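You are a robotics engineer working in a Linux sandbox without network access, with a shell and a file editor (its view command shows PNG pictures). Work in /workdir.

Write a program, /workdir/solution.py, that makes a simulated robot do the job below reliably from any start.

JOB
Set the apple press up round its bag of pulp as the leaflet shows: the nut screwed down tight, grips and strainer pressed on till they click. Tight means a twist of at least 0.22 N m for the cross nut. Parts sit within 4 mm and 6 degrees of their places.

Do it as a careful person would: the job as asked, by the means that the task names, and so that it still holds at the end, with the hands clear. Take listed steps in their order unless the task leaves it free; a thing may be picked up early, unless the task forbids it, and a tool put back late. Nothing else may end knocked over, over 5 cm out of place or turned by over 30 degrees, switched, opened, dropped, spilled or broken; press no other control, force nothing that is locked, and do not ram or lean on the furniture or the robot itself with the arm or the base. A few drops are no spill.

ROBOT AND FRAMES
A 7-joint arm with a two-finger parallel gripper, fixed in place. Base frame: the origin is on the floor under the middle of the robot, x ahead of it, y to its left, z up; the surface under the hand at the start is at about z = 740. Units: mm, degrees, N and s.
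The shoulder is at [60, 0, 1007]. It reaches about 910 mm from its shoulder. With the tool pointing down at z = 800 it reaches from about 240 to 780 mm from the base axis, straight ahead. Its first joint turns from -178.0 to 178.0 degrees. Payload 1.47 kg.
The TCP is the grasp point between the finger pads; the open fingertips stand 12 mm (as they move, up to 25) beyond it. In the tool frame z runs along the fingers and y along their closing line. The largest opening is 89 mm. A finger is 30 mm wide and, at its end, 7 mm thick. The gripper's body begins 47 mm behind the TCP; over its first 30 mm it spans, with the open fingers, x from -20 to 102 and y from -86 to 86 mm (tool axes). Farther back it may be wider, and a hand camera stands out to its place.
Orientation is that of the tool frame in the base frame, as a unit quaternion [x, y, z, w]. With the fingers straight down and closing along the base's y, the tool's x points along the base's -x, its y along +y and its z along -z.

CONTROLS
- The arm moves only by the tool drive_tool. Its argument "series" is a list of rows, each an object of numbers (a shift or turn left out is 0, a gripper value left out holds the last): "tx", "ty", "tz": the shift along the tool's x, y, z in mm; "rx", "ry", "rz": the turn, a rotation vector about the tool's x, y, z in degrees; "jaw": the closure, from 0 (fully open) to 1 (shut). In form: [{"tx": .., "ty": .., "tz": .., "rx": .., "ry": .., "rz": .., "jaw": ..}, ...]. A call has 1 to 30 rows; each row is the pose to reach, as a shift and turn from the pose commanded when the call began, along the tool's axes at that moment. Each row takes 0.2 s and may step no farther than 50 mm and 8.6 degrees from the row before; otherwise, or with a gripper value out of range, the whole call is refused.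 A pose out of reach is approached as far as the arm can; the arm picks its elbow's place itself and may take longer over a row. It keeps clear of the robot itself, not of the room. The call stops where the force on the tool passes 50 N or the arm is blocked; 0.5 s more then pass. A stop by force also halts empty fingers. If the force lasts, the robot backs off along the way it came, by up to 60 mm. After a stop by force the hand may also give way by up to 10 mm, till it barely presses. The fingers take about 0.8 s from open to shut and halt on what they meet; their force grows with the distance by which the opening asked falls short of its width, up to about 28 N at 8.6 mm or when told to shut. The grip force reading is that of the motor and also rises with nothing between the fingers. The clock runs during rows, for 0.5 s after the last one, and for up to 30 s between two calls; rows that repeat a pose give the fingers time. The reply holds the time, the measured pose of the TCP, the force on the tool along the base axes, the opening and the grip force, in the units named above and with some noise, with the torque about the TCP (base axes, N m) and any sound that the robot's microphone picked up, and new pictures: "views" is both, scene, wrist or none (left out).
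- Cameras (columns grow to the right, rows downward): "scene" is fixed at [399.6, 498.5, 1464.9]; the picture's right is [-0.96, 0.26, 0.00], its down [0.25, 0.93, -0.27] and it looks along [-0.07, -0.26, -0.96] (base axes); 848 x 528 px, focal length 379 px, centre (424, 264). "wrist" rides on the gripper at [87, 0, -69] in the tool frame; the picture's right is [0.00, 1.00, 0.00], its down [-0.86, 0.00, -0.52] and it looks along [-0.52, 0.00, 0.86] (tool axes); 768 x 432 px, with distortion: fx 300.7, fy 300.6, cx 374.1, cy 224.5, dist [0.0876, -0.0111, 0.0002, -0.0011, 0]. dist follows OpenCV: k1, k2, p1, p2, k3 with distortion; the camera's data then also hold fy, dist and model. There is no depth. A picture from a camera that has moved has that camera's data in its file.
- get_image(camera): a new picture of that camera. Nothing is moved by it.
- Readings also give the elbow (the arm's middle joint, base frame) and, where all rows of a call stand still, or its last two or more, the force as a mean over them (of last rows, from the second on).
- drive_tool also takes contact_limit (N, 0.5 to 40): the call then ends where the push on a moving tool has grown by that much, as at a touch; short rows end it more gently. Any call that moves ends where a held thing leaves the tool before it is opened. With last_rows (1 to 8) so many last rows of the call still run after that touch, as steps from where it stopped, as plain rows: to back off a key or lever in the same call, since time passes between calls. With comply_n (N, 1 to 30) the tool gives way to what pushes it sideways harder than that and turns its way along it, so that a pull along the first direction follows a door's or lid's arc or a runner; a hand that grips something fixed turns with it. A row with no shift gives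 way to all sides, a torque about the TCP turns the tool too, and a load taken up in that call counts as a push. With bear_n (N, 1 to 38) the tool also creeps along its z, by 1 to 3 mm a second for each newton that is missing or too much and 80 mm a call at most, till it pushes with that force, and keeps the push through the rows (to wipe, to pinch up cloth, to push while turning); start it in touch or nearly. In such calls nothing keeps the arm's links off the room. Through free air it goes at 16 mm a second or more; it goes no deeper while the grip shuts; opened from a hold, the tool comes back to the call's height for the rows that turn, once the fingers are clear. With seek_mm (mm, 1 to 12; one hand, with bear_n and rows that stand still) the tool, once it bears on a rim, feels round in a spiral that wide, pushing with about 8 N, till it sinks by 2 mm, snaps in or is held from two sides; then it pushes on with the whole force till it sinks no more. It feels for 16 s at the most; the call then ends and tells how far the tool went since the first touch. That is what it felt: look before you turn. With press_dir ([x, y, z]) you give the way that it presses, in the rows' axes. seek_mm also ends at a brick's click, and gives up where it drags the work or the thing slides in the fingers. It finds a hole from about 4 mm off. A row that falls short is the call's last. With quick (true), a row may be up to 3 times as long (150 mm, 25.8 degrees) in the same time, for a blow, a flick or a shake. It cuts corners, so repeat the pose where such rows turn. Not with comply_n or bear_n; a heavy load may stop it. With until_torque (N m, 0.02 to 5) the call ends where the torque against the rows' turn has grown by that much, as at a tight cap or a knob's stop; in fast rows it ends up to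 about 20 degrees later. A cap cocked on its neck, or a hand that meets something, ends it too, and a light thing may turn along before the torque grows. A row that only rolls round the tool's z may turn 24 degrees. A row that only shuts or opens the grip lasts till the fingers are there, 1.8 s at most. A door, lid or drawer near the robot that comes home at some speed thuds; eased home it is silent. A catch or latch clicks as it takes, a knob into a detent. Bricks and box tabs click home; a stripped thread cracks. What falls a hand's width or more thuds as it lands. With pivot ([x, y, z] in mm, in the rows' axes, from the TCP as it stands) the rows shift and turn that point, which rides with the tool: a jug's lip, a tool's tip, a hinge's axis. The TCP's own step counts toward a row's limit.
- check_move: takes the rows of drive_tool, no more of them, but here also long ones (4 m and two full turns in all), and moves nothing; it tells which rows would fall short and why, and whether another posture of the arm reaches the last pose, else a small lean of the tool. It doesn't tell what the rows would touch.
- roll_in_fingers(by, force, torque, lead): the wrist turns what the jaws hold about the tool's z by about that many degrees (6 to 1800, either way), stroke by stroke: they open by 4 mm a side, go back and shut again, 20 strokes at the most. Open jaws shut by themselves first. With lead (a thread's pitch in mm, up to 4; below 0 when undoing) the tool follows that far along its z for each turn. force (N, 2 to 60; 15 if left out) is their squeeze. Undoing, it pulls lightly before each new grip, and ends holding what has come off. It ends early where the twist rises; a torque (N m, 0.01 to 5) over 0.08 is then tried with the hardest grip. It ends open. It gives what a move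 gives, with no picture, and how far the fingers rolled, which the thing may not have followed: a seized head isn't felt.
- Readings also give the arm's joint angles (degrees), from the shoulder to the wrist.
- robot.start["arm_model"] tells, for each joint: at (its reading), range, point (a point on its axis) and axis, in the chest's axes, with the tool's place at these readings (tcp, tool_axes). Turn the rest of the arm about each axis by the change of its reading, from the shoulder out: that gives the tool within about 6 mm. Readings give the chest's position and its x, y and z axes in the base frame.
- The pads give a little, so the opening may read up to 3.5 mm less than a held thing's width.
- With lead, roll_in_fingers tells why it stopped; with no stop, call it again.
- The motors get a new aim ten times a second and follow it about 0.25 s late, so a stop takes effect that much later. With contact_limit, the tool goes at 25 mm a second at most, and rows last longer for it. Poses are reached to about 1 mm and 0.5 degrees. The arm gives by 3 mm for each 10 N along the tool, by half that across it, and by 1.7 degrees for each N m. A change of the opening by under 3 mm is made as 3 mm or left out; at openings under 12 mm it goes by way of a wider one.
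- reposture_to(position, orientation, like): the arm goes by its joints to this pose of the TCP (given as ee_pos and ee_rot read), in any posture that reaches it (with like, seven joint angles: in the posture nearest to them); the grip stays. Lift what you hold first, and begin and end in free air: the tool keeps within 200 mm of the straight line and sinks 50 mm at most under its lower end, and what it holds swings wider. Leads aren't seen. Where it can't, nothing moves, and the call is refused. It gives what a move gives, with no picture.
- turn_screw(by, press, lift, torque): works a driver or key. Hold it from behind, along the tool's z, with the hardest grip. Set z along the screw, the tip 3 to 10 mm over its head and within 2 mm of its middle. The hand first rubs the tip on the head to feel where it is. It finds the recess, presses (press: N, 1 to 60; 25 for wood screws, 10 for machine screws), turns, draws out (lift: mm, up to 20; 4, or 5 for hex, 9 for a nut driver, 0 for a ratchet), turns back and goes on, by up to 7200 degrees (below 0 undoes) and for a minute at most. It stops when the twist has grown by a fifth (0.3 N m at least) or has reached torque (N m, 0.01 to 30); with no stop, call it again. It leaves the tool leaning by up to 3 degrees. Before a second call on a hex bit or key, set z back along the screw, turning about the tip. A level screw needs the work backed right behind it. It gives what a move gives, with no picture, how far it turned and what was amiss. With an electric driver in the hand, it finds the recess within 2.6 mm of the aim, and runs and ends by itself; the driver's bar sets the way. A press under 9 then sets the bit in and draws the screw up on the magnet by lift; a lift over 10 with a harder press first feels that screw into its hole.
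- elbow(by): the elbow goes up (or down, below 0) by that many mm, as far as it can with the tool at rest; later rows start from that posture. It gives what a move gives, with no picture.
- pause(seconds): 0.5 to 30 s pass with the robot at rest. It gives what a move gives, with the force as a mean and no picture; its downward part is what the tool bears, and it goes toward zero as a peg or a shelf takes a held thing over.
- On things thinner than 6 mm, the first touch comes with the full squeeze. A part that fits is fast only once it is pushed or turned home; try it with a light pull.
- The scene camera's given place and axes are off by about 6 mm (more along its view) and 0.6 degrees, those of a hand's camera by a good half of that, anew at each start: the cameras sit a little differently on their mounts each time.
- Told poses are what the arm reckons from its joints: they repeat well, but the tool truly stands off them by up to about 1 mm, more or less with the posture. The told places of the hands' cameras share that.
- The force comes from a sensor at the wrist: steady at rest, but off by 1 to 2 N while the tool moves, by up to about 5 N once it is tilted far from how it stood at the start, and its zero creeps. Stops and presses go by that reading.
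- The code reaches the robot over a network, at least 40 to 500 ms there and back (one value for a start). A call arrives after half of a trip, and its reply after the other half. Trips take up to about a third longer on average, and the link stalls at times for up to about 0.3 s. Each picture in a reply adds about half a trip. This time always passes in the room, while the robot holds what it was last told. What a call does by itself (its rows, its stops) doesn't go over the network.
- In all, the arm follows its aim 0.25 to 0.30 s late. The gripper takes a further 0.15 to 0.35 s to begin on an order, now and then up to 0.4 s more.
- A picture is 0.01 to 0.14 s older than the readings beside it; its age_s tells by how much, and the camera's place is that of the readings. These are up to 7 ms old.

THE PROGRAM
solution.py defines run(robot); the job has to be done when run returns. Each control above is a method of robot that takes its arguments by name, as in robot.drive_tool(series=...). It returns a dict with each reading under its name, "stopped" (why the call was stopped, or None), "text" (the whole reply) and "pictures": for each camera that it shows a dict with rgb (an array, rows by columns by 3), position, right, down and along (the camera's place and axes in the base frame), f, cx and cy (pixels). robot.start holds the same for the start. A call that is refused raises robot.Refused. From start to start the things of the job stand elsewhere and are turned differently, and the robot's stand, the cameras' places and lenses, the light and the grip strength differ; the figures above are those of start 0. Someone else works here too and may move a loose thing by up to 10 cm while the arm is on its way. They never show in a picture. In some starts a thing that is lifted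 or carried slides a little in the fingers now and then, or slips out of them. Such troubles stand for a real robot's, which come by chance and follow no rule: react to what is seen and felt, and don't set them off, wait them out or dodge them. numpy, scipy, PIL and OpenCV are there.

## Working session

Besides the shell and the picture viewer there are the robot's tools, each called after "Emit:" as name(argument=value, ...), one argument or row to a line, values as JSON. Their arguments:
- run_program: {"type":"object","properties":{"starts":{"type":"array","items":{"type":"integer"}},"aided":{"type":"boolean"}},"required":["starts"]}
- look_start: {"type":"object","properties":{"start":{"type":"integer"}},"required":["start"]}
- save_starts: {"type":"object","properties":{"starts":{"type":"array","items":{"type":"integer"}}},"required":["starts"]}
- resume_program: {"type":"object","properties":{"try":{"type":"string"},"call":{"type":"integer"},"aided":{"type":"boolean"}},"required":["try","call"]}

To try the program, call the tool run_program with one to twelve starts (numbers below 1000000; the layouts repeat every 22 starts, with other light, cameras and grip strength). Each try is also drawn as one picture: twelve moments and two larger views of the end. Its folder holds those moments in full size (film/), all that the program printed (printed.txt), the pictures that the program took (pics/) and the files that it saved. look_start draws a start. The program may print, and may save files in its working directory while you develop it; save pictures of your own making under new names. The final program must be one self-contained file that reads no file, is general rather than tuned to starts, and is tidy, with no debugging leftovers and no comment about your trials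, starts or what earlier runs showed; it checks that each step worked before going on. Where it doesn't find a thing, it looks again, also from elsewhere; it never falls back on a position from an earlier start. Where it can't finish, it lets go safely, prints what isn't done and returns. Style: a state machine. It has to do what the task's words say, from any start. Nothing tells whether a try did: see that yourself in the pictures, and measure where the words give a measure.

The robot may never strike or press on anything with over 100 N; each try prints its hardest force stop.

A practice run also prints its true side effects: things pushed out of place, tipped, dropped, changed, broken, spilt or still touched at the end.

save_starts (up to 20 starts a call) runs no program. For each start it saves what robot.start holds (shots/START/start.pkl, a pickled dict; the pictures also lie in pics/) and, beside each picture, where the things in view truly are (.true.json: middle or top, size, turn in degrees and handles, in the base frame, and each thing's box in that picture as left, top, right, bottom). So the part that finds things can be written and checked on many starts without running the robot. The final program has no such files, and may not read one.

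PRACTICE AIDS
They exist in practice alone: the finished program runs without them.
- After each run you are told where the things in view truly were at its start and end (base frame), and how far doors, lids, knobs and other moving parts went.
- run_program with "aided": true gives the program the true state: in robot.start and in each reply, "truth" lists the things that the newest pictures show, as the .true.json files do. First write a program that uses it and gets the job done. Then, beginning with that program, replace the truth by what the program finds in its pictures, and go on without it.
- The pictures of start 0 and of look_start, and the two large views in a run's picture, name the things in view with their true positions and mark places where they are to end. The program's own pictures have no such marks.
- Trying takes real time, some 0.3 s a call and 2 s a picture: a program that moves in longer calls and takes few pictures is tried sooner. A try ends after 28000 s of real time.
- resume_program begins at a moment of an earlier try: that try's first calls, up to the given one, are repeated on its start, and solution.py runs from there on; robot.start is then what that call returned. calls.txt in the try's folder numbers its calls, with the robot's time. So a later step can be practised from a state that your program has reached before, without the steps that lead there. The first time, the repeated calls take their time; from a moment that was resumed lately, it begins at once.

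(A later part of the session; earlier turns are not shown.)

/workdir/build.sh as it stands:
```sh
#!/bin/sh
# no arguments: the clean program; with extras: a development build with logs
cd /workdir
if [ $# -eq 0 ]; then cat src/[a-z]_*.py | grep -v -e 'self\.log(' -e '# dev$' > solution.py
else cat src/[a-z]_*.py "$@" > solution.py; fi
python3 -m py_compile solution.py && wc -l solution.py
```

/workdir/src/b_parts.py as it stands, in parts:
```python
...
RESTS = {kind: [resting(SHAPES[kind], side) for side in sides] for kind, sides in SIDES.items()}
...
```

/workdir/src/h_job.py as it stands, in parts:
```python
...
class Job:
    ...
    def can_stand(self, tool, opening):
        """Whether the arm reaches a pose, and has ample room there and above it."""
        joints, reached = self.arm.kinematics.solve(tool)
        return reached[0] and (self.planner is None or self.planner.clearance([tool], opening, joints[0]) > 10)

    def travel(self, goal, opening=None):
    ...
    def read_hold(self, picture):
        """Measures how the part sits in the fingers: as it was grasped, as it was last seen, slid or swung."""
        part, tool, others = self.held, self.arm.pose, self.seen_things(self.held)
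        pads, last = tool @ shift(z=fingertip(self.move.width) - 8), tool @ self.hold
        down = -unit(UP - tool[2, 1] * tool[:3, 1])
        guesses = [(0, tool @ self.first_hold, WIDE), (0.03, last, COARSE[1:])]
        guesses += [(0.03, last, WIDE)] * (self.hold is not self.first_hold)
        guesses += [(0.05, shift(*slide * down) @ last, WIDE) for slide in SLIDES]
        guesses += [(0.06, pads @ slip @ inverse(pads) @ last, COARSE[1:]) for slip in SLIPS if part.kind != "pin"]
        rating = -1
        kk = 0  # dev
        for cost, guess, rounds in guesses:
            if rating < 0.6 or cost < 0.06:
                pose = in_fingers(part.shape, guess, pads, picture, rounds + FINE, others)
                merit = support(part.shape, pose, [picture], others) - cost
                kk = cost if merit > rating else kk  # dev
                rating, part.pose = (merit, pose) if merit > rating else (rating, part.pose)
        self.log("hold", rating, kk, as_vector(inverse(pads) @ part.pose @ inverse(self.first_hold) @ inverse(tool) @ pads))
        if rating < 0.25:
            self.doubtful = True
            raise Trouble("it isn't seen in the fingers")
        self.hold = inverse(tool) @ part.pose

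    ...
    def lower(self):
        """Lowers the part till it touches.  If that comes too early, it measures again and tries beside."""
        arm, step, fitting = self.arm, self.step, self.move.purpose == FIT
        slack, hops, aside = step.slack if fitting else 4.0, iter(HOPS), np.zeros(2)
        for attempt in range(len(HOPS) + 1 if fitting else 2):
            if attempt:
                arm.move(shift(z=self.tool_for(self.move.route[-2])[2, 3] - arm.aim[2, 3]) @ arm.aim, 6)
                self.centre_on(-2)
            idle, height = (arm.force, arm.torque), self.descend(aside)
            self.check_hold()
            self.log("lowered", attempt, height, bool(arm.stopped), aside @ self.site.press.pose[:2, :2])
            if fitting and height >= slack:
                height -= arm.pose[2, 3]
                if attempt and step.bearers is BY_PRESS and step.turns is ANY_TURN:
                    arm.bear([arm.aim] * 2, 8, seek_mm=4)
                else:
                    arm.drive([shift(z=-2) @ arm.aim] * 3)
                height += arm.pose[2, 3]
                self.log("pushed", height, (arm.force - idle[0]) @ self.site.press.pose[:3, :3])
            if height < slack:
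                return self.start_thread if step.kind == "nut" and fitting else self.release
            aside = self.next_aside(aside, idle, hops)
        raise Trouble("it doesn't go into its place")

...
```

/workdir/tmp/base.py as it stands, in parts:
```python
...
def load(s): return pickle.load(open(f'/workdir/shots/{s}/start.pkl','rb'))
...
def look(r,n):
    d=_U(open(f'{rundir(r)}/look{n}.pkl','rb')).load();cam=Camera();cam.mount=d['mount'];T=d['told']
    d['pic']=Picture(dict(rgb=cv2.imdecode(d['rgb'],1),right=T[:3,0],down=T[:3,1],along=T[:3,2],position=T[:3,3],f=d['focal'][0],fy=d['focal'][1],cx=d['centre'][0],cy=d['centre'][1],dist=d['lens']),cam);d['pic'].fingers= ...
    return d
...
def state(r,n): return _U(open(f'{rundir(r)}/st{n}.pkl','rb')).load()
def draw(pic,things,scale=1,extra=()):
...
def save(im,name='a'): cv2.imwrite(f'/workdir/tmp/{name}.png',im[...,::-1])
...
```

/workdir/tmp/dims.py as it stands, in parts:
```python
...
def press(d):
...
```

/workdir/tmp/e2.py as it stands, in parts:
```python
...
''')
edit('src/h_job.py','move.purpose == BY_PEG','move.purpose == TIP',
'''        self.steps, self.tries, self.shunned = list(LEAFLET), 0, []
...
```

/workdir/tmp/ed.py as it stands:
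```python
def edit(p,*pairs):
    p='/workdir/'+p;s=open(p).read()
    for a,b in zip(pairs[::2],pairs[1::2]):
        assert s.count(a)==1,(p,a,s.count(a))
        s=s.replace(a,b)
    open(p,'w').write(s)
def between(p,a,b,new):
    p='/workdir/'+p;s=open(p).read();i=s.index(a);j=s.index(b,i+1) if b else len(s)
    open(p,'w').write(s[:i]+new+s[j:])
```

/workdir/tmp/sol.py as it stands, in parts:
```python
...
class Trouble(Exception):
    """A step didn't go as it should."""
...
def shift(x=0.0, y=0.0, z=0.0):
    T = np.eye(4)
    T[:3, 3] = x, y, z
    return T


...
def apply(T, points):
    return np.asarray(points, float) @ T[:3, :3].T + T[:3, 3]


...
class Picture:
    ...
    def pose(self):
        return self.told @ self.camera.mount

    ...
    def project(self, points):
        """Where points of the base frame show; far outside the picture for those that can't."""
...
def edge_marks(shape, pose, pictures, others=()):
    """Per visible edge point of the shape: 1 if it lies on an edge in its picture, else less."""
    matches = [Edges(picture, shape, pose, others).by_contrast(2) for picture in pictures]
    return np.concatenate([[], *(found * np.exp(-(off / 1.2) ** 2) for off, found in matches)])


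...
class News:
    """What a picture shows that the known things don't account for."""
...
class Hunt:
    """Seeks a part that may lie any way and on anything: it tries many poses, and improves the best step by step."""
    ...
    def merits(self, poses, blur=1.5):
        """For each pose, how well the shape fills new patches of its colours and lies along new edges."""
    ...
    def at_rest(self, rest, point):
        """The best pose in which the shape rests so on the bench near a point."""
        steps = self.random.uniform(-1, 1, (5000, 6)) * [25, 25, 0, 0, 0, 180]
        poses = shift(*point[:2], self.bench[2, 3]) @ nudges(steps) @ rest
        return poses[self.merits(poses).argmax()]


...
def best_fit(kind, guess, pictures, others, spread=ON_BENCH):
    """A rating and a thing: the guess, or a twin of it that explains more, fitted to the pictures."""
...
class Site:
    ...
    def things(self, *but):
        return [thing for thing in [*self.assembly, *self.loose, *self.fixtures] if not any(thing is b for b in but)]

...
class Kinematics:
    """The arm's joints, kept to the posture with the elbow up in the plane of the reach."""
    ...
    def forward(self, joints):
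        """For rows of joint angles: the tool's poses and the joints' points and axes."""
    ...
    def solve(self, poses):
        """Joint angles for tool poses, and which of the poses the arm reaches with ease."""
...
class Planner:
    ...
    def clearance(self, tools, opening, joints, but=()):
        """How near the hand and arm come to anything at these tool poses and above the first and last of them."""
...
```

```bash
cd /workdir && cat tmp/o0.txt | tail -3; sed -n '584,850p' runs/038_start129/log.txt | grep -v '^      look' | cut -c1-210
```

```text
038_start129 (array([497., -98., 761.]), 180) 
    [500. -94. 760.] 176 [428.89   0.68 337.22   2.51   0.12   0.  ] 
    [498. -93. 759.] 151 [109.96   0.47 215.3    1.91   0.13   0.02]
   plan strainer fit it 1.82 [656.8 27.5 791.3] [-0.0 -0.0 27.0] [-0.00 -1.00]
approach #701 t1503 w2371 ODD [ -6.9 -30.5 -31.  160.8 -32.8  53.1 -57. ]
   seen 0.61 [0.20 -0.90 -0.02]
grasp #705 t1518 w2382
   grasp 27.30 27.60 [0.11 -0.28 -0.06 -0.00 -0.00 -0.25] [-0.40 0.20 0.60]
lift #711 t1527 w2389
   lifted 27.30 [-0.80 0.10 -0.40] [-0.02 -0.15 0.00]
   hold 0.66 0 [-0.91 -0.06 0.51 0.20 -0.46 -0.01]
carry #714 t1531 w2394
   low way 76
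      STOP drive_tool: stopped in row 11: the held thing left the tool; the commanded pose is now the measured one
   TROUBLE it left the fingers
recover #716 t1536 w2400
search #719 t1540 w2403
   hunt strainer [532.0 -61.3 758.8] [579.   6. 752.] [0.71 0.71 0.  ] [ 45.19   0.4  167.88   1.36  -0.15   0.02] [580.   6. 751.] [0.62 0.78 0.09] [ 41.57   0.41 164.76   1.48  -2.36   0.  ]
   hint [ 173. -842.  757.] [ 10.16   0.31 106.5    0.79  -0.64   0.  ] [ 170. -848.  751.] [10.08  0.28 95.72  1.3  -2.47  0.  ] [ 149. -866.  753.] [10.04  0.31 99.7   0.73  0.04  0.02]
   hunt strainer [383.5 -315.0 1035.0] [ 280. -207.  755.] [ 0.72 -0.51  0.47] [ 71.05   0.58 132.94   1.38   0.15   0.  ] [ 279. -207.  753.] [0.33 0.88 0.34] [ 50.97   0.54 112.26   1.47  -1.8    0.  ]
   searched []
plan #765 t1674 w2635
   TROUBLE no grasp fits
recover #765 t1674 w2701
search #767 t1708 w2717
   hunt strainer [279.8 -207.2 758.8] [ 311. -243.  825.] [-0.02  1.   -0.06] [  6.92   0.31 118.51   0.34  71.56   0.02] [ 311. -243.  825.] [-0.02  1.   -0.06] [  5.83   0.3  116.95   0.34  71.59   0.  ]
   hint [577.   5. 761.] [ 64.29   0.49 224.73   1.     1.28   0.  ] [580.   4. 756.] [ 41.31   0.44 168.16   1.07   1.51   0.  ] [580.   4. 756.] [ 39.7    0.45 151.46   1.07   1.46   0.  ]
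   hunt strainer [577.4 5.3 758.8] [579.   0. 755.] [0.76 0.61 0.21] [ 50.35   0.43 160.44   1.54   1.06   0.  ] [578.   7. 755.] [0.72 0.67 0.21] [ 50.23   0.42 167.48   1.52   0.72   0.  ]
   searched []
plan #814 t1854 w2926
   plan strainer fit it 5.91 [578.5 0.4 755.1] [-1.4 -1.4 31.5] [-0.50 -0.87]
approach #814 t1854 w2927
   seen 0.43 [-0.32 0.77 0.00]
grasp #819 t1892 w2947
   grasp 28.00 27.60 [0.54 0.22 0.58 -0.10 -0.24 -0.09] [-0.20 0.20 0.40]
lift #824 t1900 w2952
   lifted 28.00 [-0.10 0.00 -0.40] [-0.05 -0.07 -0.02]
   hold 0.23 0.06 [2.2 -0.0 1.2 -0.0 -19.5 0.0]
   TROUBLE it isn't seen in the fingers
recover #827 t1904 w2957
put_back #829 t1907 w2959
   low way 18
release #833 t1913 w2966
search #836 t1918 w2969
   hunt strainer [578.2 1.2 758.8] [579.   1. 755.] [0.78 0.61 0.15] [ 52.67   0.43 171.2    1.49   1.63   0.  ] [579.   1. 755.] [0.77 0.62 0.18] [ 51.48   0.42 170.31   1.5    1.45   0.  ]
   searched []
plan #852 t1949 w3027
   plan strainer fit it 4.60 [578.6 0.8 755.4] [-6.5 -3.7 39.9] [0.87 -0.50]
approach #852 t1949 w3029
   seen 0.48 [0.16 -0.40 0.00]
grasp #857 t1990 w3053
   grasp 26.90 27.60 [-0.39 -0.55 0.55 -0.06 0.03 0.11] [-0.10 0.40 0.00]
lift #862 t1998 w3058
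   lifted 26.90 [-0.30 0.20 -0.80] [-0.10 -0.13 -0.01]
   hold 0.28 0 [0.14 0.17 0.28 -0.10 0.37 -0.24]
carry #865 t2002 w3062
   low way 92
line_up #877 t2032 w3089 ODD [ -54.7   -8.6  -23.1  155.6   68.    63.5 -142.8]
   hold 0.36 0.06 [-2.1 0.2 -1.5 -0.1 19.0 -0.2]
   press [0.40 0.23 0.61 -0.14 0.06 -0.32]
   frame [0.00 0.00 0.00 0.00 0.00 0.00] [0.00 0.00 0.00 0.00 0.00 0.00]
   hold 0.51 0.05 [1.0 -0.0 -5.8 0.0 18.6 0.1]
   press [0.52 0.01 -0.20 -0.10 0.06 -0.21]
   frame [0.00 0.00 0.00 0.00 0.00 0.00] [0.00 0.00 0.00 0.00 0.00 0.00]
   TROUBLE it has slid too far in the fingers
recover #881 t2037 w3097
set_aside #883 t2041 w3100
carry #883 t2041 w3100
   low way 90
line_up #894 t2069 w3125
   hold 0.56 0.03 [1.0 -0.0 -5.8 0.0 18.6 0.1]
lower #896 t2071 w3128
   lowered 0 -2.50 True [0.00 0.00]
release #897 t2077 w3133
search #899 t2080 w3136
   hunt strainer [500.2 -93.9 758.8] [498. -97. 755.] [0.82 0.55 0.15] [ 55.31   0.43 175.42   1.48   1.28   0.  ] [498. -97. 755.] [0.78 0.61 0.15] [ 55.29   0.43 177.08   1.52   1.22   0.  ]
   searched []
plan #915 t2110 w3214
inspect #918 t2148 w3235
   press [0.28 0.25 0.10 -0.08 0.03 -0.03]
   placed 0.74 [0.9 -1.7 0.3 0.5 0.0 -2.7]
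plan #919 t2149 w3238
   plan strainer fit it 5.83 [498.0 -97.4 755.0] [-1.7 -1.0 31.5] [-0.50 -0.87]
approach #919 t2149 w3239
   seen 0.41 [0.3 1.1 -0.0]
search #925 t2164 w3249
   hunt strainer [498.0 -97.4 758.8] [498. -97. 755.] [0.82 0.55 0.14] [ 54.14   0.43 174.54   1.46   1.32   0.  ] [498. -97. 755.] [0.76 0.62 0.18] [ 53.3    0.42 173.34   1.51   1.02   0.  ]
   searched []
plan #941 t2196 w3326
   plan strainer fit it 5.85 [497.8 -97.5 755.0] [-1.7 -1.0 31.5] [-0.50 -0.87]
approach #941 t2196 w3328
   seen 0.41 [1.1 1.1 0.0]
search #946 t2234 w3350
   hunt strainer [497.8 -97.5 758.8] [498. -98. 755.] [0.65 0.64 0.41] [ 58.85   0.45 167.76   1.52   0.5    0.  ] [498. -98. 756.] [0.82 0.55 0.16] [ 52.85   0.43 173.21   1.46   2.07   0.  ]
   searched []
plan #962 t2266 w3423
   plan strainer fit it 4.36 [497.8 -97.7 755.3] [-8.0 -8.0 34.0] [0.64 -0.77]
approach #962 t2266 w3424
   seen 0.48 [0.4 2.0 -0.0]
grasp #967 t2307 w3447
   grasp 26.20 27.60 [0.46 -0.13 -0.71 0.08 0.29 -0.17] [-0.50 0.00 -0.20]
lift #972 t2315 w3453
   lifted 26.20 [-0.50 0.10 -0.80] [-0.09 -0.12 0.03]
   hold 0.43 0.05 [1.8 -0.1 4.0 0.2 -0.5 0.3]
carry #975 t2319 w3457
   low way 72
line_up #984 t2342 w3478
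   hold 0.58 0.05 [-6.4 -0.3 13.1 0.3 -0.8 0.5]
   press [0.20 -0.13 -0.19 0.09 0.08 -0.01]
   frame [0.00 0.00 0.00 0.00 0.00 0.00] [0.00 0.00 0.00 0.00 0.00 0.00]
   hold 0.61 0.03 [-6.4 -0.5 13.2 0.5 -0.9 0.6]
   press [0.26 -0.13 0.15 0.11 0.11 -0.10]
   frame [0.00 0.00 0.00 0.00 0.00 0.00] [0.00 0.00 0.00 0.00 0.00 0.00]
lower #992 t2351 w3491
   lowered 0 -5.22 False [0.00 0.00]
release #993 t2358 w3496
inspect #995 t2361 w3498
   press [-0.30 -0.13 0.40 0.15 -0.02 0.17]
   placed 0.38 [0.8 0.9 -4.2 -0.3 0.5 0.0]
   TROUBLE it isn't seen in its place
recover #996 t2362 w3500
search #998 t2366 w3502
   hunt strainer [315.4 -245.1 1035.0] [ 282. -214.  757.] [-0.65  0.4   0.64] [ 28.92   0.42 115.4    1.2    0.28   0.  ] [ 282. -214.  758.] [-0.64  0.4   0.65] [ 28.43   0.42 115.98   1.18   0.52   0.  ]
   searched []
plan #1011 t2388 w3577
   plan strainer drag it 0 [281.7 -213.8 757.3] [-11.4 7.6 36.5] [0.36 -0.55]
approach #1011 t2388 w3674
   seen 0.28 [-5.8 1.1 0.0]
search #1015 t2425 w3697
   hunt strainer [281.7 -213.8 758.8] [ 319. -233.  823.] [ 0.59 -0.81 -0.03] [ 44.05   0.53 208.84   0.5   70.01   0.02] [ 319. -233.  823.] [ 0.59 -0.81 -0.03] [ 40.99   0.53 208.92   0.5   70.02   0.  ]
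   searched []
plan #1031 t2460 w3779 ODD [-104.7  -37.8   16.3  150.3   30.9   89.4  156.3]
   plan strainer shift it on the bench 6.88 [318.9 -233.4 823.1] [1.8 -3.1 39.2] [0.64 0.77]
approach #1031 t2460 w3793 ODD [-104.7  -37.8   16.3  150.3   30.9   89.4  156.3]
   press [0.25 -0.38 -0.44 0.07 0.04 -0.01]
   seen 0.53 [-1.2 0.1 -0.8]
grasp #1037 t2500 w3819
   grasp 28.70 27.60 [0.2 2.5 -0.3 -1.2 -0.3 0.4] [-4.0 5.0 3.3]
lift #1042 t2513 w3829
   TROUBLE it is stuck
recover #1043 t2514 w3831
search #1046 t2519 w3835
   hunt strainer [317.8 -233.3 1035.0] [ 318. -231.  823.] [ 0.58 -0.81 -0.01] [ 35.75   0.55 235.87   0.27  69.93   0.02] [ 318. -231.  823.] [ 0.58 -0.81 -0.01] [ 32.54   0.54 235.21   0.27  69.91   0.  ]
   searched []
plan #1059 t2543 w3906
   plan strainer shift it on the bench 5.59 [318.3 -230.8 822.7] [-2.8 2.8 23.0] [1.00 -0.00]
approach #1059 t2543 w3919
      REFUSED reposture_to it found no way there; nothing moved
   press [0.50 0.03 0.54 0.01 0.09 -0.38]
   seen 0.58 [-0.8 -1.3 -1.4]
grasp #1066 t2586 w3945
   grasp 31.80 27.60 [0.6 2.1 0.1 -0.2 -0.1 1.4] [-4.5 1.9 2.7]
   TROUBLE the fingers didn't close on it
recover #1072 t2600 w3955
search #1075 t2605 w3959
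   hunt strainer [317.5 -232.1 1035.0] [ 318. -232.  820.] [-0.36  0.92  0.14] [ 46.77   0.58 214.28   0.41  66.68   0.02] [ 318. -233.  820.] [-0.36  0.92  0.14] [ 44.42   0.58 212.96   0.43  66.65   0.  ]
   searched []
plan #1088 t2629 w4034
   plan strainer shift it on the bench 3.37 [318.0 -232.3 820.3] [2.0 -3.5 35.0] [-1.00 0.00]
approach #1088 t2629 w4052
      REFUSED reposture_to it found no way there; nothing moved
   press [0.05 0.42 0.66 -0.03 0.12 -0.01]
   seen 0.48 [-0.24 -0.52 0.79]
grasp #1096 t2677 w4082
   grasp 29.70 27.60 [0.5 -1.4 -0.5 0.5 0.1 -0.3] [-2.8 2.8 1.8]
lift #1102 t2691 w4092
   TROUBLE it is stuck
recover #1103 t2692 w4094
search #1106 t2698 w4099
   hunt strainer [317.7 -232.8 1035.0] [ 319. -233.  817.] [-0.28  0.9   0.34] [ 32.52   0.53 204.58   0.37  62.24   0.  ] [ 319. -232.  820.] [-0.36  0.92  0.15] [ 32.29   0.52 195.09   0.41  66.49   0.  ]
   searched []
plan #1119 t2718 w4182
   plan strainer shift it on the bench 4.70 [319.0 -232.6 816.9] [2.0 -3.5 43.0] [1.00 -0.00]
approach #1119 t2718 w4202
   press [0.36 0.15 0.25 0.05 0.15 -0.19]
   seen 0.46 [-0.2 1.0 -0.2]
grasp #1123 t2755 w4224
   grasp 30.10 27.60 [-0.5 1.3 -0.8 -0.5 -0.0 -0.1] [-2.7 3.1 1.5]
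   TROUBLE the fingers didn't close on it
recover #1128 t2768 w4233
search #1131 t2773 w4238
   hunt strainer [318.8 -231.6 1035.0] [ 317. -232.  825.] [-0.13  0.88  0.45] [ 40.8    0.53 212.42   0.43  70.46   0.02] [ 317. -232.  825.] [-0.13  0.88  0.45] [ 38.32   0.53 213.32   0.43  70.46   0.  ]
```

```bash
cd /workdir && for r in runs/03[2-8]*; do [ -f $r/log.txt ] && awk -v r=$r '/^   plan /{p=$2" "$3" "$4} /lowered/ && /False/ {print r, p, $0}' $r/log.txt; done | cut -c1-150; echo; cat runs/03[5-8]*/log.txt | awk '/^   plan /{p=$2} /^   hold /{print p, $2}' | sort -k1,1 -k2,2n | awk '{a[$1]=a[$1]" "$2; n[$1]++} END{for(k in a){split(a[k],b," "); printf "%s n=%d:", k,n[k]; for(i=1;i<=10;i++) printf " %s", b[i]; print " med", b[int(n[k]/2)]}}'
```

```text
runs/032_start101 grip fit it    lowered 0 -4.86 False [0.00 0.00]
runs/032_start101 grip fit it    lowered 1 -4.05 False [-0.90 -0.07]
runs/032_start73 green half shift    lowered 0 -2.98 False [0.00 0.00]
runs/035_start119 green half shift    lowered 0 -3.65 False [0.00 0.00]
runs/038_start129 strainer fit it    lowered 0 -5.22 False [0.00 0.00]

dish n=48: 0.74 0.75 0.76 0.76 0.77 0.78 0.79 0.79 0.79 0.79 med 0.83
strainer n=63: 0.23 0.28 0.36 0.40 0.40 0.43 0.51 0.51 0.52 0.54 med 0.68
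nut n=69: 0.56 0.58 0.59 0.60 0.60 0.60 0.61 0.61 0.61 0.61 med 0.69
block n=262: 0.20 0.42 0.47 0.58 0.60 0.62 0.63 0.63 0.63 0.64 med 0.79
thrust n=45: 0.68 0.71 0.73 0.73 0.76 0.77 0.77 0.78 0.78 0.78 med 0.81
red n=88: 0.51 0.55 0.55 0.55 0.56 0.56 0.56 0.57 0.57 0.57 med 0.62
half n=104: 0.64 0.69 0.70 0.70 0.71 0.71 0.71 0.71 0.72 0.72 med 0.80
pin n=98: 0.48 0.49 0.56 0.60 0.61 0.62 0.62 0.62 0.62 0.63 med 0.73
grip n=110: 0.60 0.65 0.67 0.68 0.68 0.72 0.73 0.75 0.75 0.75 med 0.83
green n=86: 0.51 0.52 0.53 0.54 0.55 0.55 0.56 0.58 0.58 0.58 med 0.63
```

```bash
cd /workdir && cat src/e_arm.py; sed -n 268,292p src/f_planning.py
```

```text
# ---------------------------------------------------------------- the arm

def tool_down(heading, pitch=0.0):
    """The fingers down, the hand camera looking toward the heading; a pitch lifts the camera over them."""
    return turn(z=heading) @ turn(y=pitch + 180)


CAMERA_AT, CAMERA_VIEW = np.array([87.0, 0.0, -69.0]), np.array([-0.5175, 0.0, 0.8557])


def viewpoint(target, heading, pitch, distance, roll=0.0):
    """The tool pose from which the hand camera looks at the target; a roll turns it about the line of sight."""
    return shift(*target) @ tool_down(heading, pitch) @ turn(*roll * CAMERA_VIEW) @ shift(*-(CAMERA_AT + distance * CAMERA_VIEW))


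class Kinematics:
    """The arm's joints, kept to the posture with the elbow up in the plane of the reach."""
    MOVING = [0, 1, 3, 4, 5, 6]
    MAST, MAST_ROOM = np.array([-110.0, 160.0]), [120] * 5 + [142] * 3

    def __init__(self, start):
        model, chest = start["arm_model"], shift(*start["chest position"])
        chest[:3, :3] = np.transpose(start["chest axes"])
        self.at, self.range = np.array(model["at"]), np.array(model["range"])
        self.points = apply(chest, model["point"])
        self.axes = unit(np.array(model["axis"]) @ chest[:3, :3].T)
        tool = shift(*model["tcp"])
        tool[:3, :3] = Rotation.from_matrix(np.transpose(model["tool_axes"])).as_matrix()
        self.tool, self.shoulder = chest @ tool, self.points[1]
        self.crosses = [np.cross(np.eye(3), axis) for axis in self.axes]

    def forward(self, joints):
        """For rows of joint angles: the tool's poses and the joints' points and axes."""
        angles = np.radians(np.atleast_2d(joints) - self.at)
        R, p = np.tile(np.eye(3), (len(angles), 1, 1)), np.zeros((len(angles), 3))
        points, axes = [], []
        for angle, point, axis, K in zip(angles.T, self.points, self.axes, self.crosses):
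            points.append(R @ point + p)
            axes.append(R @ axis)
            R = R @ (np.eye(3) + np.sin(angle)[:, None, None] * K + (1 - np.cos(angle))[:, None, None] * (K @ K))
            p = points[-1] - R @ point
        poses = np.tile(np.eye(4), (len(angles), 1, 1))
        poses[:, :3, :3], poses[:, :3, 3] = R, p
        return poses @ self.tool, np.stack(points, 1), np.stack(axes, 1)

    def solve(self, poses):
        """Joint angles for tool poses, and which of the poses the arm reaches with ease."""
        poses = np.reshape(poses, (-1, 4, 4))
        wrists = poses[:, :3, 3] - 247 * poses[:, :3, 2] - self.shoulder
        joints = np.tile([0.0, 15.0, 0.0, 85.0, 0.0, 75.0, 0.0], (len(poses), 1))
        joints[:, 0] = bearing(wrists.T)
        joints[:, 6] = joints[:, 0] + 270 - bearing(poses[:, :3, 1].T)
        unsolved = np.ones(len(poses), bool)
        for busy in batches(np.flatnonzero(length(wrists) < 760)):
            for _ in range(22):
                step, unsolved[busy] = self.step_toward(poses[busy], joints[busy])
                joints[np.ix_(busy, self.MOVING)] += step / np.maximum(1, np.abs(step).max(1, keepdims=True) / 20)
                joints[busy, 3], busy = np.maximum(joints[busy, 3], 22), busy[unsolved[busy]]
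                if not len(busy):
                    break
        joints[:, [0, 4, 6]] = wrap(joints[:, [0, 4, 6]])
        inside = ((joints > self.range[:, 0] + 4) & (joints < self.range[:, 1] - 4)).all(1)
        points = self.forward(joints)[1]
        chain = np.array([*np.linspace(points[:, 3], points[:, 5], 6), points[:, 6], poses[:, :3, 3]])
        inside &= (length(chain[..., :2] - self.MAST).T > self.MAST_ROOM).all(1)
        return joints, inside & ~unsolved & (joints[:, [1, 3, 5]] > [-65, 26, -40]).all(1)

    def step_toward(self, poses, joints):
        """The change of the moving joints that brings the tool nearer to the poses, and which it still misses."""
        reached, points, axes = self.forward(joints)
        twist = Rotation.from_matrix(poses[:, :3, :3] @ reached[:, :3, :3].transpose(0, 2, 1)).as_rotvec()
        error = np.c_[poses[:, :3, 3] - reached[:, :3, 3], 300 * twist]
        slopes = np.concatenate([np.cross(axes, reached[:, None, :3, 3] - points), 300 * axes], 2)[:, self.MOVING]
        normal = slopes @ slopes.transpose(0, 2, 1) + 30 * np.eye(6)
        return np.degrees(np.linalg.solve(normal, slopes @ error[:, :, None])[:, :, 0]), length(error) > 0.5

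    def can_follow(self, poses):
        """Whether the arm reaches all the poses of a short way in one posture."""
        joints, reached = self.solve(poses)
        return reached.all() and np.ptp(joints, axis=0).max() < 150

    def strain(self, joints):
        """A cost that grows toward the joints' ends, a stretched arm and a straight wrist."""
        room = np.minimum(joints - self.range[:, 0], self.range[:, 1] - joints).min(-1)
        return (np.clip(1 - room / 30, 0, 1) + np.clip((40 - joints[..., 3]) / 18, 0, 1)
                + np.clip((35 - joints[..., 5]) / 20, 0, 1.5) + np.abs(joints[..., 6]) / 400)

    def links(self, joints):
        """Balls that hold the arm from its elbow to its wrist: their centres and radii."""
        _, points, axes = self.forward(joints)
        elbow, wrist, last = points[0, 3], points[0, 5], points[0, 6]
        forearm = [wrist - axes[0, 4] * back for back in (0, 55, 110, 165, 220, 280)]
        return np.array([elbow, *forearm, last - 70 * axes[0, 6], (wrist + last) / 2]), \
            np.array([85, 62, 58, 55, 55, 60, 70, 42, 50])


class Arm:
    """Drives the tool to poses of the base frame and keeps the latest readings."""
    ROW_KEYS = ("tx", "ty", "tz", "rx", "ry", "rz")

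    def __init__(self, robot):
        self.robot, self.kinematics, self.camera = robot, Kinematics(robot.start), Camera()
        self.heard = ""
        self.note(robot.start)
        self.aim = self.pose
        self.camera_at = inverse(self.pose) @ Picture(robot.start["pictures"]["wrist"], self.camera).told

    def note(self, reply):
        self.stopped = reply.get("stopped") or ("out of reach" if "out of reach" in reply.get("text", "") else None)
        self.heard += str(reply.get("heard", ""))
        self.pose = shift(*reply["ee_pos"])
        self.pose[:3, :3] = Rotation.from_quat(reply["ee_rot"]).as_matrix()
        self.joints = np.array(reply["joint angles"], float)
        self.force, self.torque = np.array(reply["wrist_force"]), np.array(reply["torque"])
        self.opening = reply["width"]

    def drive(self, poses, opening=None, **options):
        """Goes through the poses, one a row.  True if it got to the last."""
        for part in batches(poses, 30):
            rows = [dict(zip(self.ROW_KEYS, map(float, as_vector(inverse(self.aim) @ pose)))) for pose in part]
            if opening is not None:
                rows[0]["jaw"] = float(np.clip(1 - opening / MAX_OPENING, 0, 1))
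            self.note(self.robot.drive_tool(series=rows, **options))
            if self.stopped:
                self.aim = nearest_on([self.aim, *part], self.pose[:3, 3]) if "row's line" in self.stopped else self.pose
                return False
            self.aim = part[-1]
        return True

    def line(self, goal, step=30.0, start=None):
        """Rows from the commanded pose, or another start, straight to the goal."""
        start = self.aim if start is None else start
        change = as_vector(inverse(start) @ goal)
        count = int(np.ceil(max(length(change[:3]) / step, length(change[3:]) / 6, 1)))
        return [blend(start, goal, k / count) for k in range(1, count + 1)]

    def move(self, goal, step=30.0, **options):
        return self.drive(self.line(goal, step), **options)

    def settle(self, goal, within=0.4):
        """A move in free air that is repeated till the measured pose is at the goal."""
        self.drive(self.line(goal, 15) + [goal])
        for _ in range(2):
            miss = as_vector(inverse(goal) @ self.pose)
            if self.stopped or length(miss[:3]) < within and length(miss[3:]) < within:
                break
            self.aim = blend(self.aim, self.pose, 0.8)
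            self.drive(self.line(goal) + [goal])

    def bear(self, poses, force, **options):
        """Goes through the poses while pressing straight down with a force."""
        if len(poses):
            self.drive(poses, bear_n=force, press_dir=(-self.aim[2, :3]).tolist(), **options)
            self.aim = self.pose

    def set_opening(self, opening):
        self.drive([self.aim], opening)

    def rest(self, seconds=0.5):
        self.note(self.robot.pause(seconds=seconds))

    def reposture(self, goal, joints):
        """Goes to a pose by the joints.  False if the robot finds no way."""
        try:
            self.note(self.robot.reposture_to(position=goal[:3, 3].tolist(), like=[float(j) for j in joints],
                                              orientation=Rotation.from_matrix(goal[:3, :3]).as_quat().tolist()))
        except self.robot.Refused:
            return False
        self.aim = self.pose
        return True

    def joints_to(self, goal):
        """The joint angles with the elbow up at the commanded pose and at a goal."""
        (first, last), _ = self.kinematics.solve([self.aim, goal])
        first[6] = self.joints[6] + wrap(first[6] - self.joints[6])
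        return first, last

    def swing(self, goal):
        """Goes to a pose high over the bench, in legs, and ends with the elbow up."""
        first, last = self.joints_to(goal)
        legs = np.linspace(first, last, 2 + int(abs(last[0] - first[0]) / 75))
        for begin, end in zip(legs, legs[1:]):
            way = list(self.kinematics.forward(np.linspace(begin, end, 2 + int(np.abs(end - begin).sum() / 7)))[0])
            if not self.reposture(way[-1], end) and self.move(way[0]) and self.drive(way):
                self.reposture(way[-1], end)
            self.check_way()
        if np.abs(self.joints - last)[[2, 6]].max() > 40:
            raise Trouble("the arm is in an awkward posture")

    def ascent(self, pose, height, is_clear):
        """Poses that rise from a pose to a height, drawn in or out where the reach asks for it and the way is clear."""
        inward = (self.kinematics.shoulder - pose[:3, 3]) * [1, 1, 0]
        rise = max(height - pose[2, 3], 0)
        rises, pulls = np.r_[np.linspace(0, rise, 2 + int(rise / 45)), rise], np.arange(-240, 401, 20)
        grid = np.array([[shift(*unit(inward) * pull + UP * z) @ pose for pull in pulls] for z in rises])
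        joints, reached = self.kinematics.solve(grid)
        cost = np.abs(pulls) + 1e4 * ~reached.reshape(len(rises), -1)
        cost += 1e3 * (joints[:, 3].reshape(cost.shape) < np.minimum(26 + rises / 12, 45)[:, None])
        cost[-1] += 1e3 * (joints[-len(pulls):, 1] < -26)
        way = [pose]
        for poses, order in zip(grid[1:], np.argsort(cost[1:])):
            way.append(next(poses[k] for k in order if pulls[k] == 0 or all(map(is_clear, self.line(poses[k], 10, way[-1])))))
        return way

    def follow(self, poses, opening=None, or_short=False):
        """Goes through poses in free air; where that will do, only as far as the arm reaches."""
        rows, last = [], self.aim
        for pose in poses:
            if np.abs(pose - last).max() > 0.01:
                rows += self.line(pose, 48, start=last)
            last = pose
        self.drive(rows + [last], opening)
        if not (or_short and self.stopped == "out of reach"):
            self.check_way()

    def glide(self, poses):
        """Follows a long way in stages.  The elbow drifts aside on it, and is brought back after each."""
        for stage in batches(poses, 10):
            self.follow(stage)
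            upright = self.joints_to(self.aim)[0]
            if length(np.diff(self.kinematics.forward([self.joints, upright])[1][:, 3], axis=0)) > 25:
                self.reposture(self.aim, upright)
                self.check_way()

    def check_way(self):
        if self.stopped:
            raise Trouble("it left the fingers" if "left the tool" in self.stopped else "the arm was stopped on its way")

    def travel(self, rise, descent, opening=None):
        """Goes through the poses that rise, over, and through those that descend; the fingers pass over at their narrowest."""
        if len(rise) > 1:
            self.follow(rise)
        if opening is not None and opening < self.opening - 5:
            self.set_opening(opening)
        self.swing(descent[0])
        self.follow(descent, opening)

    def look(self):
        """A picture of the hand camera, placed by the reading of the TCP, which the moves go by."""
        reply = self.robot.drive_tool(series=[{"tz": 0.0}], views="wrist")
        self.note(reply)
        picture = Picture(reply["pictures"]["wrist"], self.camera)
        self.pose[:3, :3] = (picture.told @ inverse(self.camera_at))[:3, :3]
        picture.told = self.pose @ self.camera_at
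        picture.fingers = [(finger_shape(self.opening), self.pose)]
        return picture

    def skyline(self, part):
        """A relief for a carried part to keep above.  Loose things may have been moved, and missing ones be anywhere."""
        site = self.site
        floor = site.bench_z + max([20] + [SHAPES[kind].high[2] for kind in STOCK if site.missing(kind)])
        rooms = ((site.bounds, 10), (site.things(part), 20), ([thing for thing in site.loose if thing is not part], 110))
        return np.max([relief(solids_of(things), room) for things, room in rooms], 0).clip(floor) + 22

    def skimming(self, joints, carried, skyline, pulls):
        """The tool's pose at these joint angles, drawn outward by each of the pulls and lowered onto the skyline."""
        tool = self.kinematics.forward(joints)[0][0]
        links = [centre + lathe((radius, -radius), (radius, radius)) for centre, radius in zip(*self.kinematics.links(joints))]
        depths = relief([corners * [1, 1, -1] for corners in links + solids_of((shape, tool @ pose) for shape, pose in carried)])
        rows, columns = np.nonzero(depths > -1e4)
        cells = np.int32(np.round(np.outer(pulls, unit((tool[:3, 3] - self.kinematics.shoulder)[:2])) / CELL))
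        return [shift(CELL * x, CELL * y, (skyline[rows + y, columns + x] + depths[rows, columns]).max()) @ tool for x, y in cells]

    def low_way(self, part, carried, first, last):
        """Tool poses from one posture to another that are no higher than need be for the arm and for what it
        carries, each (shape, pose in the tool's frame).  None if the arm can't follow them."""
        postures = np.r_[[first] * 5, np.linspace(first, last, 8 + int(np.abs(last - first).sum() / 5)), [last] * 5]
        skyline, pulls, steps = self.skyline(part), np.arange(-180, 181, 15), np.arange(len(postures))
        table = np.array([self.skimming(joints, carried, skyline, pulls) for joints in postures])
        needs = table[..., 2, 3].copy()
        for _ in range(4):
```

```bash
cd /workdir && grep -n -B12 -A12 "robot's body" runs/038_start133/log.txt | grep -v '      look' | cut -c1-330 | head -70; grep -l "robot's body" runs/0*/log.txt; python3 -c "
import pickle;d=pickle.load(open('shots/19/start.pkl','rb'));print(d['arm_model']['range'])"
```

```text
363-   press [0.05 -0.52 -0.03 -0.05 0.06 0.05]
364-   frame [0.00 0.00 0.00 0.00 0.00 0.00] [0.00 0.00 0.00 0.00 0.00 0.00]
365-lower #455 t1114 w1657 ODD [26.9  4.5 17.9 97.9 -1.6 68.2  0.1]
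366-   lowered 0 0.68 True [0.00 0.00]
367-release #456 t1120 w1666 ODD [ 26.8   5.4  17.9 106.2  -2.   59.1   0.4]
368-inspect #458 t1124 w1672 ODD [26.8  4.5 18.  99.8 -1.7 66.3  0.1]
370-   press [-0.07 -0.28 0.32 -0.11 0.05 -0.02]
371-   placed 0.78 [-0.09 -0.30 -0.57 0.10 0.05 -0.00]
372-plan #459 t1126 w1676 ODD [26.8  4.6 18.  99.8 -1.7 66.3  0.1]
373-   plan nut tip it upright 3.75 [66.1 437.6 755.7] [-58.0 -3.6 23.8] [-0.64 -0.77]
374-approach #459 t1126 w1677 ODD [26.8  4.6 18.  99.8 -1.7 66.3  0.1]
375:      drive_tool.out of reach, approached as far as the arm can: row 9 (row 9: the arm would meet the robot's body; short by 16.0 mm and 0.0 degrees)
376-   TROUBLE the arm was stopped on its way
377-recover #463 t1137 w1684 ODD [ 59.5 -46.6  40.7 175.1 -46.9   6.6  90.6]
378-search #466 t1142 w1688 ODD [ 70.3 -48.5  30.2 174.1 -42.7  15.3  82.6]
383-   hunt nut [66.1 437.6 760.6] [ 66. 438. 757.] [ 0.   -1.    0.02] [482.28   0.7  823.     0.99   1.52   0.  ] [ 66. 438. 757.] [-0.01 -1.   -0.02] [478.46   0.69 800.4    1.04   1.23   0.  ]
384-   searched []
385-plan #482 t1176 w1789
386-   plan nut tip it upright 4.26 [65.7 438.2 757.4] [-58.0 2.6 28.9] [-0.64 -0.77]
387-approach #482 t1176 w1790
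388:      drive_tool.out of reach, approached as far as the arm can: row 8 (row 8: the arm would meet the robot's body; short by 20.0 mm and 0.0 degrees)
389-   TROUBLE the arm was stopped on its way
390-recover #486 t1216 w1814
391-search #489 t1221 w1818
396-   hunt nut [65.7 438.2 760.6] [ 65. 438. 757.] [-0.    1.    0.01] [451.49   0.69 801.17   0.98   1.79   0.  ] [ 65. 438. 757.] [0.   1.   0.01] [449.87   0.69 799.26   0.98   1.75   0.  ]
397-   searched []
398-plan #505 t1255 w1917
399-   plan nut tip it upright 3.44 [65.3 438.3 757.5] [58.0 -2.6 28.9] [-0.64 -0.77]
400-approach #505 t1255 w1917
runs/018_start7/log.txt
runs/023_start54/log.txt
runs/026_start67/log.txt
runs/027_start67/log.txt
runs/027_start73/log.txt
runs/027_start86/log.txt
runs/038_start133/log.txt
[[-175.0, 175.0], [-116.0, 118.0], [-175.0, 175.0], [-3.0, 181.0], [-175.0, 175.0], [-95.0, 178.0], [-175.0, 175.0]]
```

```bash
cd /workdir/tmp && ls ../runs/038_start133/ | head -5; ls ../shots; cat > t14.py <<'E'
from base import *
K=Kinematics(load(19))
for n,m in ((463,'r'),(486,'r')):
    s=state('038_start133',f'{n}{m}');mv=s['d']['move'];ready=mv.part.pose@mv.pick@shift(z=-mv.back)
    h=max(ready[2,3]+55,890)
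    print(K.solve(ready)[0])
    for back in (60,30,0):
        p=ready@shift(z=-back);p=shift(z=h-p[2,3])@p;j,r=K.solve(p);print(back,j,r,K.forward(j)[1][0,[3,5]]-K.shoulder)
E
python3 t14.py; grep -h -o "ODD \[.*\]" ../runs/03[5-8]*/log.txt | tr -d '[]' | awk '{print $5}' | sort -n | tail -20 | tr '\n' ' '
```

```text
calls.txt
film
film.png
log.txt
look10.pkl
0
1
10
11
12
13
14
15
16
17
18
19
2
20
21
22
23
24
25
26
27
28
29
3
30
31
32
33
34
35
36
37
38
39
4
5
6
7
8
9
900
901
902
903
904
905
906
907
908
909
910
911
912
913
914
915
916
917
918
919
[[  94.96    5.75    0.    157.13 -126.99   38.1   162.16]]
60 [[ 98.59 -30.88   0.   169.76 -89.43  31.93 120.9 ]] [ True] [[  15.79 -104.14  278.45]
 [ -26.72  176.24   71.41]]
30 [[ 94.   -25.98   0.   166.04 -95.12  29.   123.45]] [ True] [[  5.72 -80.98 286.42]
 [-13.93 197.59  73.61]]
0 [[  90.29  -21.33    0.    162.15 -100.01   26.76  125.74]] [ True] [[  0.33 -57.67 292.07]
 [ -1.22 218.72  75.53]]
[[  95.19    6.09    0.    157.19 -126.76   37.47  162.33]]
60 [[ 98.85 -31.76   0.   170.16 -86.98  31.59 118.74]] [ True] [[  16.92 -108.31  276.79]
 [ -27.12  173.58   72.14]]
30 [[ 94.2  -26.87   0.   166.52 -92.64  28.54 121.22]] [ True] [[  6.32 -85.37 285.13]
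 [-14.4  194.63  74.3 ]]
0 [[ 90.44 -22.21   0.   162.7  -97.55  26.21 123.5 ]] [ True] [[  0.52 -62.14 291.15]
 [ -1.77 215.5   76.23]]
164.5 164.8 164.8 165. 165.1 165.3 165.6 166.2 166.3 170.8 170.8 170.9 173.7 174.1 174.2 174.3 174.6 174.7 175.1 175.1 
```

```bash
cd /workdir/tmp && python3 - <<'E'
from ed import *
edit('src/h_job.py','''        """Whether the arm reaches a pose, and has ample room there and above it."""
        joints, reached = self.arm.kinematics.solve(tool)
        return reached[0] and (self.planner is None or self.planner.clearance([tool], opening, joints[0]) > 10)
''','''        """Whether the arm reaches a pose without folding up tight, and has ample room there and above it."""
        (joints,), (reached,) = self.arm.kinematics.solve(tool)
        return reached and joints[3] < 165 and (self.planner is None or self.planner.clearance([tool], opening, joints) > 10)
''','if rating < 0.25:\n            self.doubtful','if rating < 0.33:\n            self.doubtful',
'''            if fitting and height >= slack:
''','''            if fitting and not arm.stopped:
                self.doubtful = True
                raise Trouble("it came down on nothing")
            if fitting and height >= slack:
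''')
E
cd /workdir; cat > dev/x.py <<'E'
RESUME=('/workdir/runs/038_start129/st716r.pkl','recover')
E
./build.sh dev/dbg.py dev/x.py; sed -n 710,720p runs/038_start129/calls.txt | cut -c1-200; grep -n -B8 -A6 "lowered 0 -4.86" runs/032_start101/log.txt | cut -c1-200
```

```text
2661 solution.py
710 1525.5 s drive_tool
711 1527.0 s drive_tool
712 1528.2 s drive_tool
713 1530.0 s drive_tool
714 1530.8 s drive_tool
715 1533.4 s drive_tool
716 1535.9 s drive_tool
717 1537.5 s pause
718 1538.7 s drive_tool
719 1540.5 s drive_tool
720 1542.7 s drive_tool
644-   TROUBLE it doesn't go into its place
645-recover #754 t1582 w2459
646-set_aside #756 t1585 w2465
647-carry #756 t1585 w2465
648-line_up #760 t1595 w2477
649-      look 761
650-   hold 0.66 0.03 [-6.8 0.4 8.8 -0.6 3.8 -0.8]
651-lower #763 t1599 w2481
652:   lowered 0 -4.86 False [0.00 0.00]
653-release #764 t1605 w2486
654-plan #766 t1609 w2489
655-   plan grip fit it 0.48 [484.8 151.0 759.9] [-0.0 0.0 15.0] [-0.00 -1.00]
656-approach #766 t1609 w2490
657-      look 770
658-   seen 0.79 [0.37 -0.40 0.05]
```

Emit:
resume_program(
  try="038_start129",
  call=716,
)

```text
start 129: the program ran to its end; ended at 1790 s after 108 calls; force stops 0; side effects: none; picture: runs/039_start129/film.png
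truly, at the start (base frame, mm): half plate middle [190.0, -496.0, 758.0], turned -140.0 degrees; half plate middle [311.0, -548.0, 758.0], turned -115.0 degrees; press block middle [234.0, -183.0, 752.0], turned 59.0 degrees; press block middle [153.0, -325.0, 752.0], turned -63.0 degrees; press block middle [117.0, -396.0, 752.0], turned -43.0 degrees; press block middle [74.0, -434.0, 752.0], turned -54.0 degrees; press block middle [22.0, -485.0, 752.0], turned -53.0 degrees; press block middle [-90.0, -518.0, 752.0], turned 43.0 degrees; thrust plate middle [138.0, -693.0, 753.0], turned -109.0 degrees; blue juice dish middle [553.0, -188.0, 762.0], turned -53.0 degrees; green basket half middle [732.0, -227.0, 792.0], turned 64.0 degrees; red basket half middle [728.0, 83.0, 792.0], turned -44.0 degrees; basket pin middle [694.0, -11.0, 795.0], turned -135.0 degrees; basket pin middle [733.0, -49.0, 795.0], turned -135.0 degrees; cross nut middle [474.0, -65.0, 755.0], turned 5.0 degrees; outlet strainer middle [656.0, 27.0, 791.0], turned -135.0 degrees
truly, at the end (base frame, mm): half plate middle [386.0, -318.0, 908.0], turned 46.0 degrees; half plate middle [439.0, -370.0, 908.0], turned -135.0 degrees; press block middle [440.0, -316.0, 962.0], turned -45.0 degrees; press block middle [386.0, -316.0, 946.0], turned -135.0 degrees; press block middle [440.0, -370.0, 946.0], turned 45.0 degrees; press block middle [386.0, -370.0, 962.0], turned -45.0 degrees; press block middle [386.0, -370.0, 930.0], turned -44.0 degrees; press block middle [440.0, -317.0, 930.0], turned 135.0 degrees; thrust plate middle [413.0, -344.0, 987.0], turned -30.0 degrees; blue juice dish middle [297.0, -228.0, 762.0], turned 45.0 degrees; green basket half middle [440.0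, -371.0, 862.0], turned -135.0 degrees; red basket half middle [387.0, -318.0, 862.0], turned 45.0 degrees; basket pin middle [483.0, -274.0, 868.0], turned -74.0 degrees; basket pin middle [343.0, -415.0, 868.0], turned 150.0 degrees; cross nut middle [412.0, -344.0, 1020.0], turned -104.0 degrees; outlet strainer middle [315.0, -247.0, 818.0], turned -85.0 degrees
The press is set up.
```

```bash
cd /workdir && grep -v '^      look' runs/039_start129/log.txt | cut -c1-200
```

```text
recover #716 t0 w1271
search #719 t1541 w1275
   hunt strainer [532.0 -61.3 758.8] [581.   1. 760.] [ 0.19  0.34 -0.92] [136.24   0.51 221.38   2.18  -0.07   0.  ] [581.   1. 759.] [ 0.35  0.08 -0.93] [135.11   0.5  224.48   2.26  -0.91   0.  ]
   searched []
plan #735 t1570 w1380
   plan strainer drag it 0 [580.5 1.0 759.8] [2.8 4.9 0.0] [0.19 0.92]
approach #735 t1570 w1418
   seen 0.46 [-2.4 -0.1 -0.0]
drag #740 t1610 w1443
   dragged [-76.8 62.5 -23.0] [-0.30 -0.10 0.30] None
search #744 t1621 w1451
   hunt strainer [503.9 65.3 758.8] [554.  28. 753.] [-0.97  0.26 -0.  ] [ 93.14   0.44 201.61   2.01  -0.11   0.02] [553.  29. 751.] [-0.98  0.18 -0.05] [ 88.06   0.43 220.37   2.21  -2.34   0.  ]
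   searched []
plan #760 t1650 w1538
   plan strainer fit it 5.64 [553.5 28.2 752.6] [6.3 -1.7 41.1] [0.94 -0.34]
approach #760 t1650 w1540
   seen 0.53 [-0.8 -1.8 -0.0]
grasp #765 t1690 w1564
   grasp 27.30 27.60 [-0.29 -0.32 0.33 0.14 -0.16 0.03] [-0.20 -0.10 0.70]
lift #770 t1698 w1569
   lifted 27.30 [-0.20 0.30 0.10] [-0.07 -0.09 0.00]
   hold 0.42 0 [0.32 0.15 0.45 -0.07 -0.35 -0.22]
carry #773 t1702 w1574
   low way 69
line_up #782 t1725 w1597
   hold 0.46 0.06 [-2.1 0.9 1.6 -0.4 -0.3 -1.5]
   press [-0.50 -0.75 -0.25 -0.00 -0.03 -0.17]
   frame [0.00 0.00 0.00 0.00 0.00 0.00] [0.00 0.00 0.00 0.00 0.00 0.00]
lower #785 t1729 w1603
   lowered 0 7.82 True [0.00 0.00]
   pushed 6.22 [-2.4 -2.1 4.5]
   hold 0.57 0.06 [-1.0 1.3 2.7 -0.5 -8.0 -2.3]
   press [-0.40 -0.95 -0.34 0.02 -0.04 -0.20]
   frame [0.00 0.00 0.00 0.00 0.00 0.00] [0.00 0.00 0.00 0.00 0.00 0.00]
   hold 0.65 0.06 [-2.5 1.2 4.4 -0.4 -6.4 -1.9]
   press [-0.7 -1.2 0.0 0.0 -0.0 -0.3]
   frame [0.00 0.00 0.00 0.00 0.00 0.00] [0.00 0.00 0.00 0.00 0.00 0.00]
   hold 0.70 0.03 [-2.5 1.3 4.1 -0.4 -5.7 -1.7]
   press [-0.61 -0.92 -0.00 0.02 -0.03 -0.19]
   frame [0.00 0.00 0.00 0.00 0.00 0.00] [0.00 0.00 0.00 0.00 0.00 0.00]
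   lowered 1 -2.62 True [-0.68 -0.59]
release #800 t1756 w1634
inspect #802 t1759 w1636
   press [-2.1 -0.5 0.4 0.1 -0.0 -0.2]
   placed 0.70 [1.5 -0.8 -2.1 -1.0 0.7 0.0]
press_home #803 t1760 w1638
   press [-1.3 0.6 0.8 -0.1 -0.0 0.4]
   touch [-0.2 0.0 3.0] [-0.40 0.20 1.00]
      drive_tool.heard: snap
   pushed [-4.0 4.3 -15.0] [-0.1 0.2 1.6] [-3.2 4.3 32.1] snap
inspect #821 t1786 w1663
   press [-1.2 1.2 0.7 -0.1 0.1 0.6]
   placed 0.47 [0.4 -0.6 -1.9 -1.5 0.6 0.0]
plan #822 t1787 w1665
finish #822 t1787 w1665
```

```bash
cd /workdir/tmp && cat > t15.py <<'E'
from base import *
tl=lambda p:np.degrees(np.arccos(np.clip(p[2,2],-1,1)))
r='039_start129'
for ns,around in (([723,727,731,735],[532,-61,759]),([748,752,756,760],[504,65,759])):
    ds=[look(r,n) for n in ns];site=ds[-1]['site'];pics=[d['pic'] for d in ds];known=site.things()
    h=Hunt('strainer',[News(p,site) for p in pics],site.press.pose);c=np.array([581,1,760.]) if ns[0]==723 else np.array([554,28,753.])
    ims=[]
    for rest in RESTS['strainer']:
        g=h.at_rest(rest,c);rt,t=best_fit('strainer',g,pics,known)
        print(apply(g,t.shape.middle),h.merits(g[None]),'->',t.centre,tl(t.pose),rt,edge_marks(*t,pics,known).sum(),h.merits(t.pose[None]))
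        if (ns[0]==723)==(tl(t.pose)>170) and not ims:
            for pic in pics:
                p=pic.project(c).astype(int);x0,y0=np.maximum(p-28,0)
                im=draw(pic,[tuple(t)],6)[y0*6:(y0+56)*6,x0*6:(x0+56)*6];ims.append(np.pad(im,((0,336-im.shape[0]),(0,336-im.shape[1]),(0,0))))
    rows=[np.hstack(ims)] if ns[0]==723 else rows+[np.hstack(ims)]
save(np.vstack(rows))
E
grep 'look' ../runs/039_start129/log.txt | tr -d '\n'; OMP_NUM_THREADS=1 python3 t15.py
```

```text
      look 723      look 727      look 731      look 735      look 740      look 748      look 752      look 756      look 760      look 765      look 773      look 783      look 789      look 793      look 796      look 803      look 808      look 822[580.77   3.45 752.69] [2.09] -> [581.03   3.81 752.64] 89.99630759418436 0.3234654547644477 157.06044859118185 [2.09]
[577.68   2.46 759.56] [2.31] -> [580.37   3.7  759.67] 179.9701243044872 0.46430693895848435 191.3203020472656 [2.12]
[574.39   8.42 759.33] [2.19] -> [578.23   4.91 759.32] 150.73735891392852 0.34203250827513854 145.78802965126846 [1.72]
[555.05  24.1  752.69] [2.04] -> [556.4   26.74 752.81] 89.98897627020185 0.4181610350148859 183.4441337716878 [1.93]
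[551.24  22.86 759.56] [1.29] -> [552.98  23.59 759.55] 179.990129950535 0.39419078752386244 184.1606720458662 [1.2]
[558.45  30.27 759.33] [1.24] -> [552.7   24.63 759.4 ] 150.71571305599477 0.3677542856826757 168.219914029199 [0.77]
```

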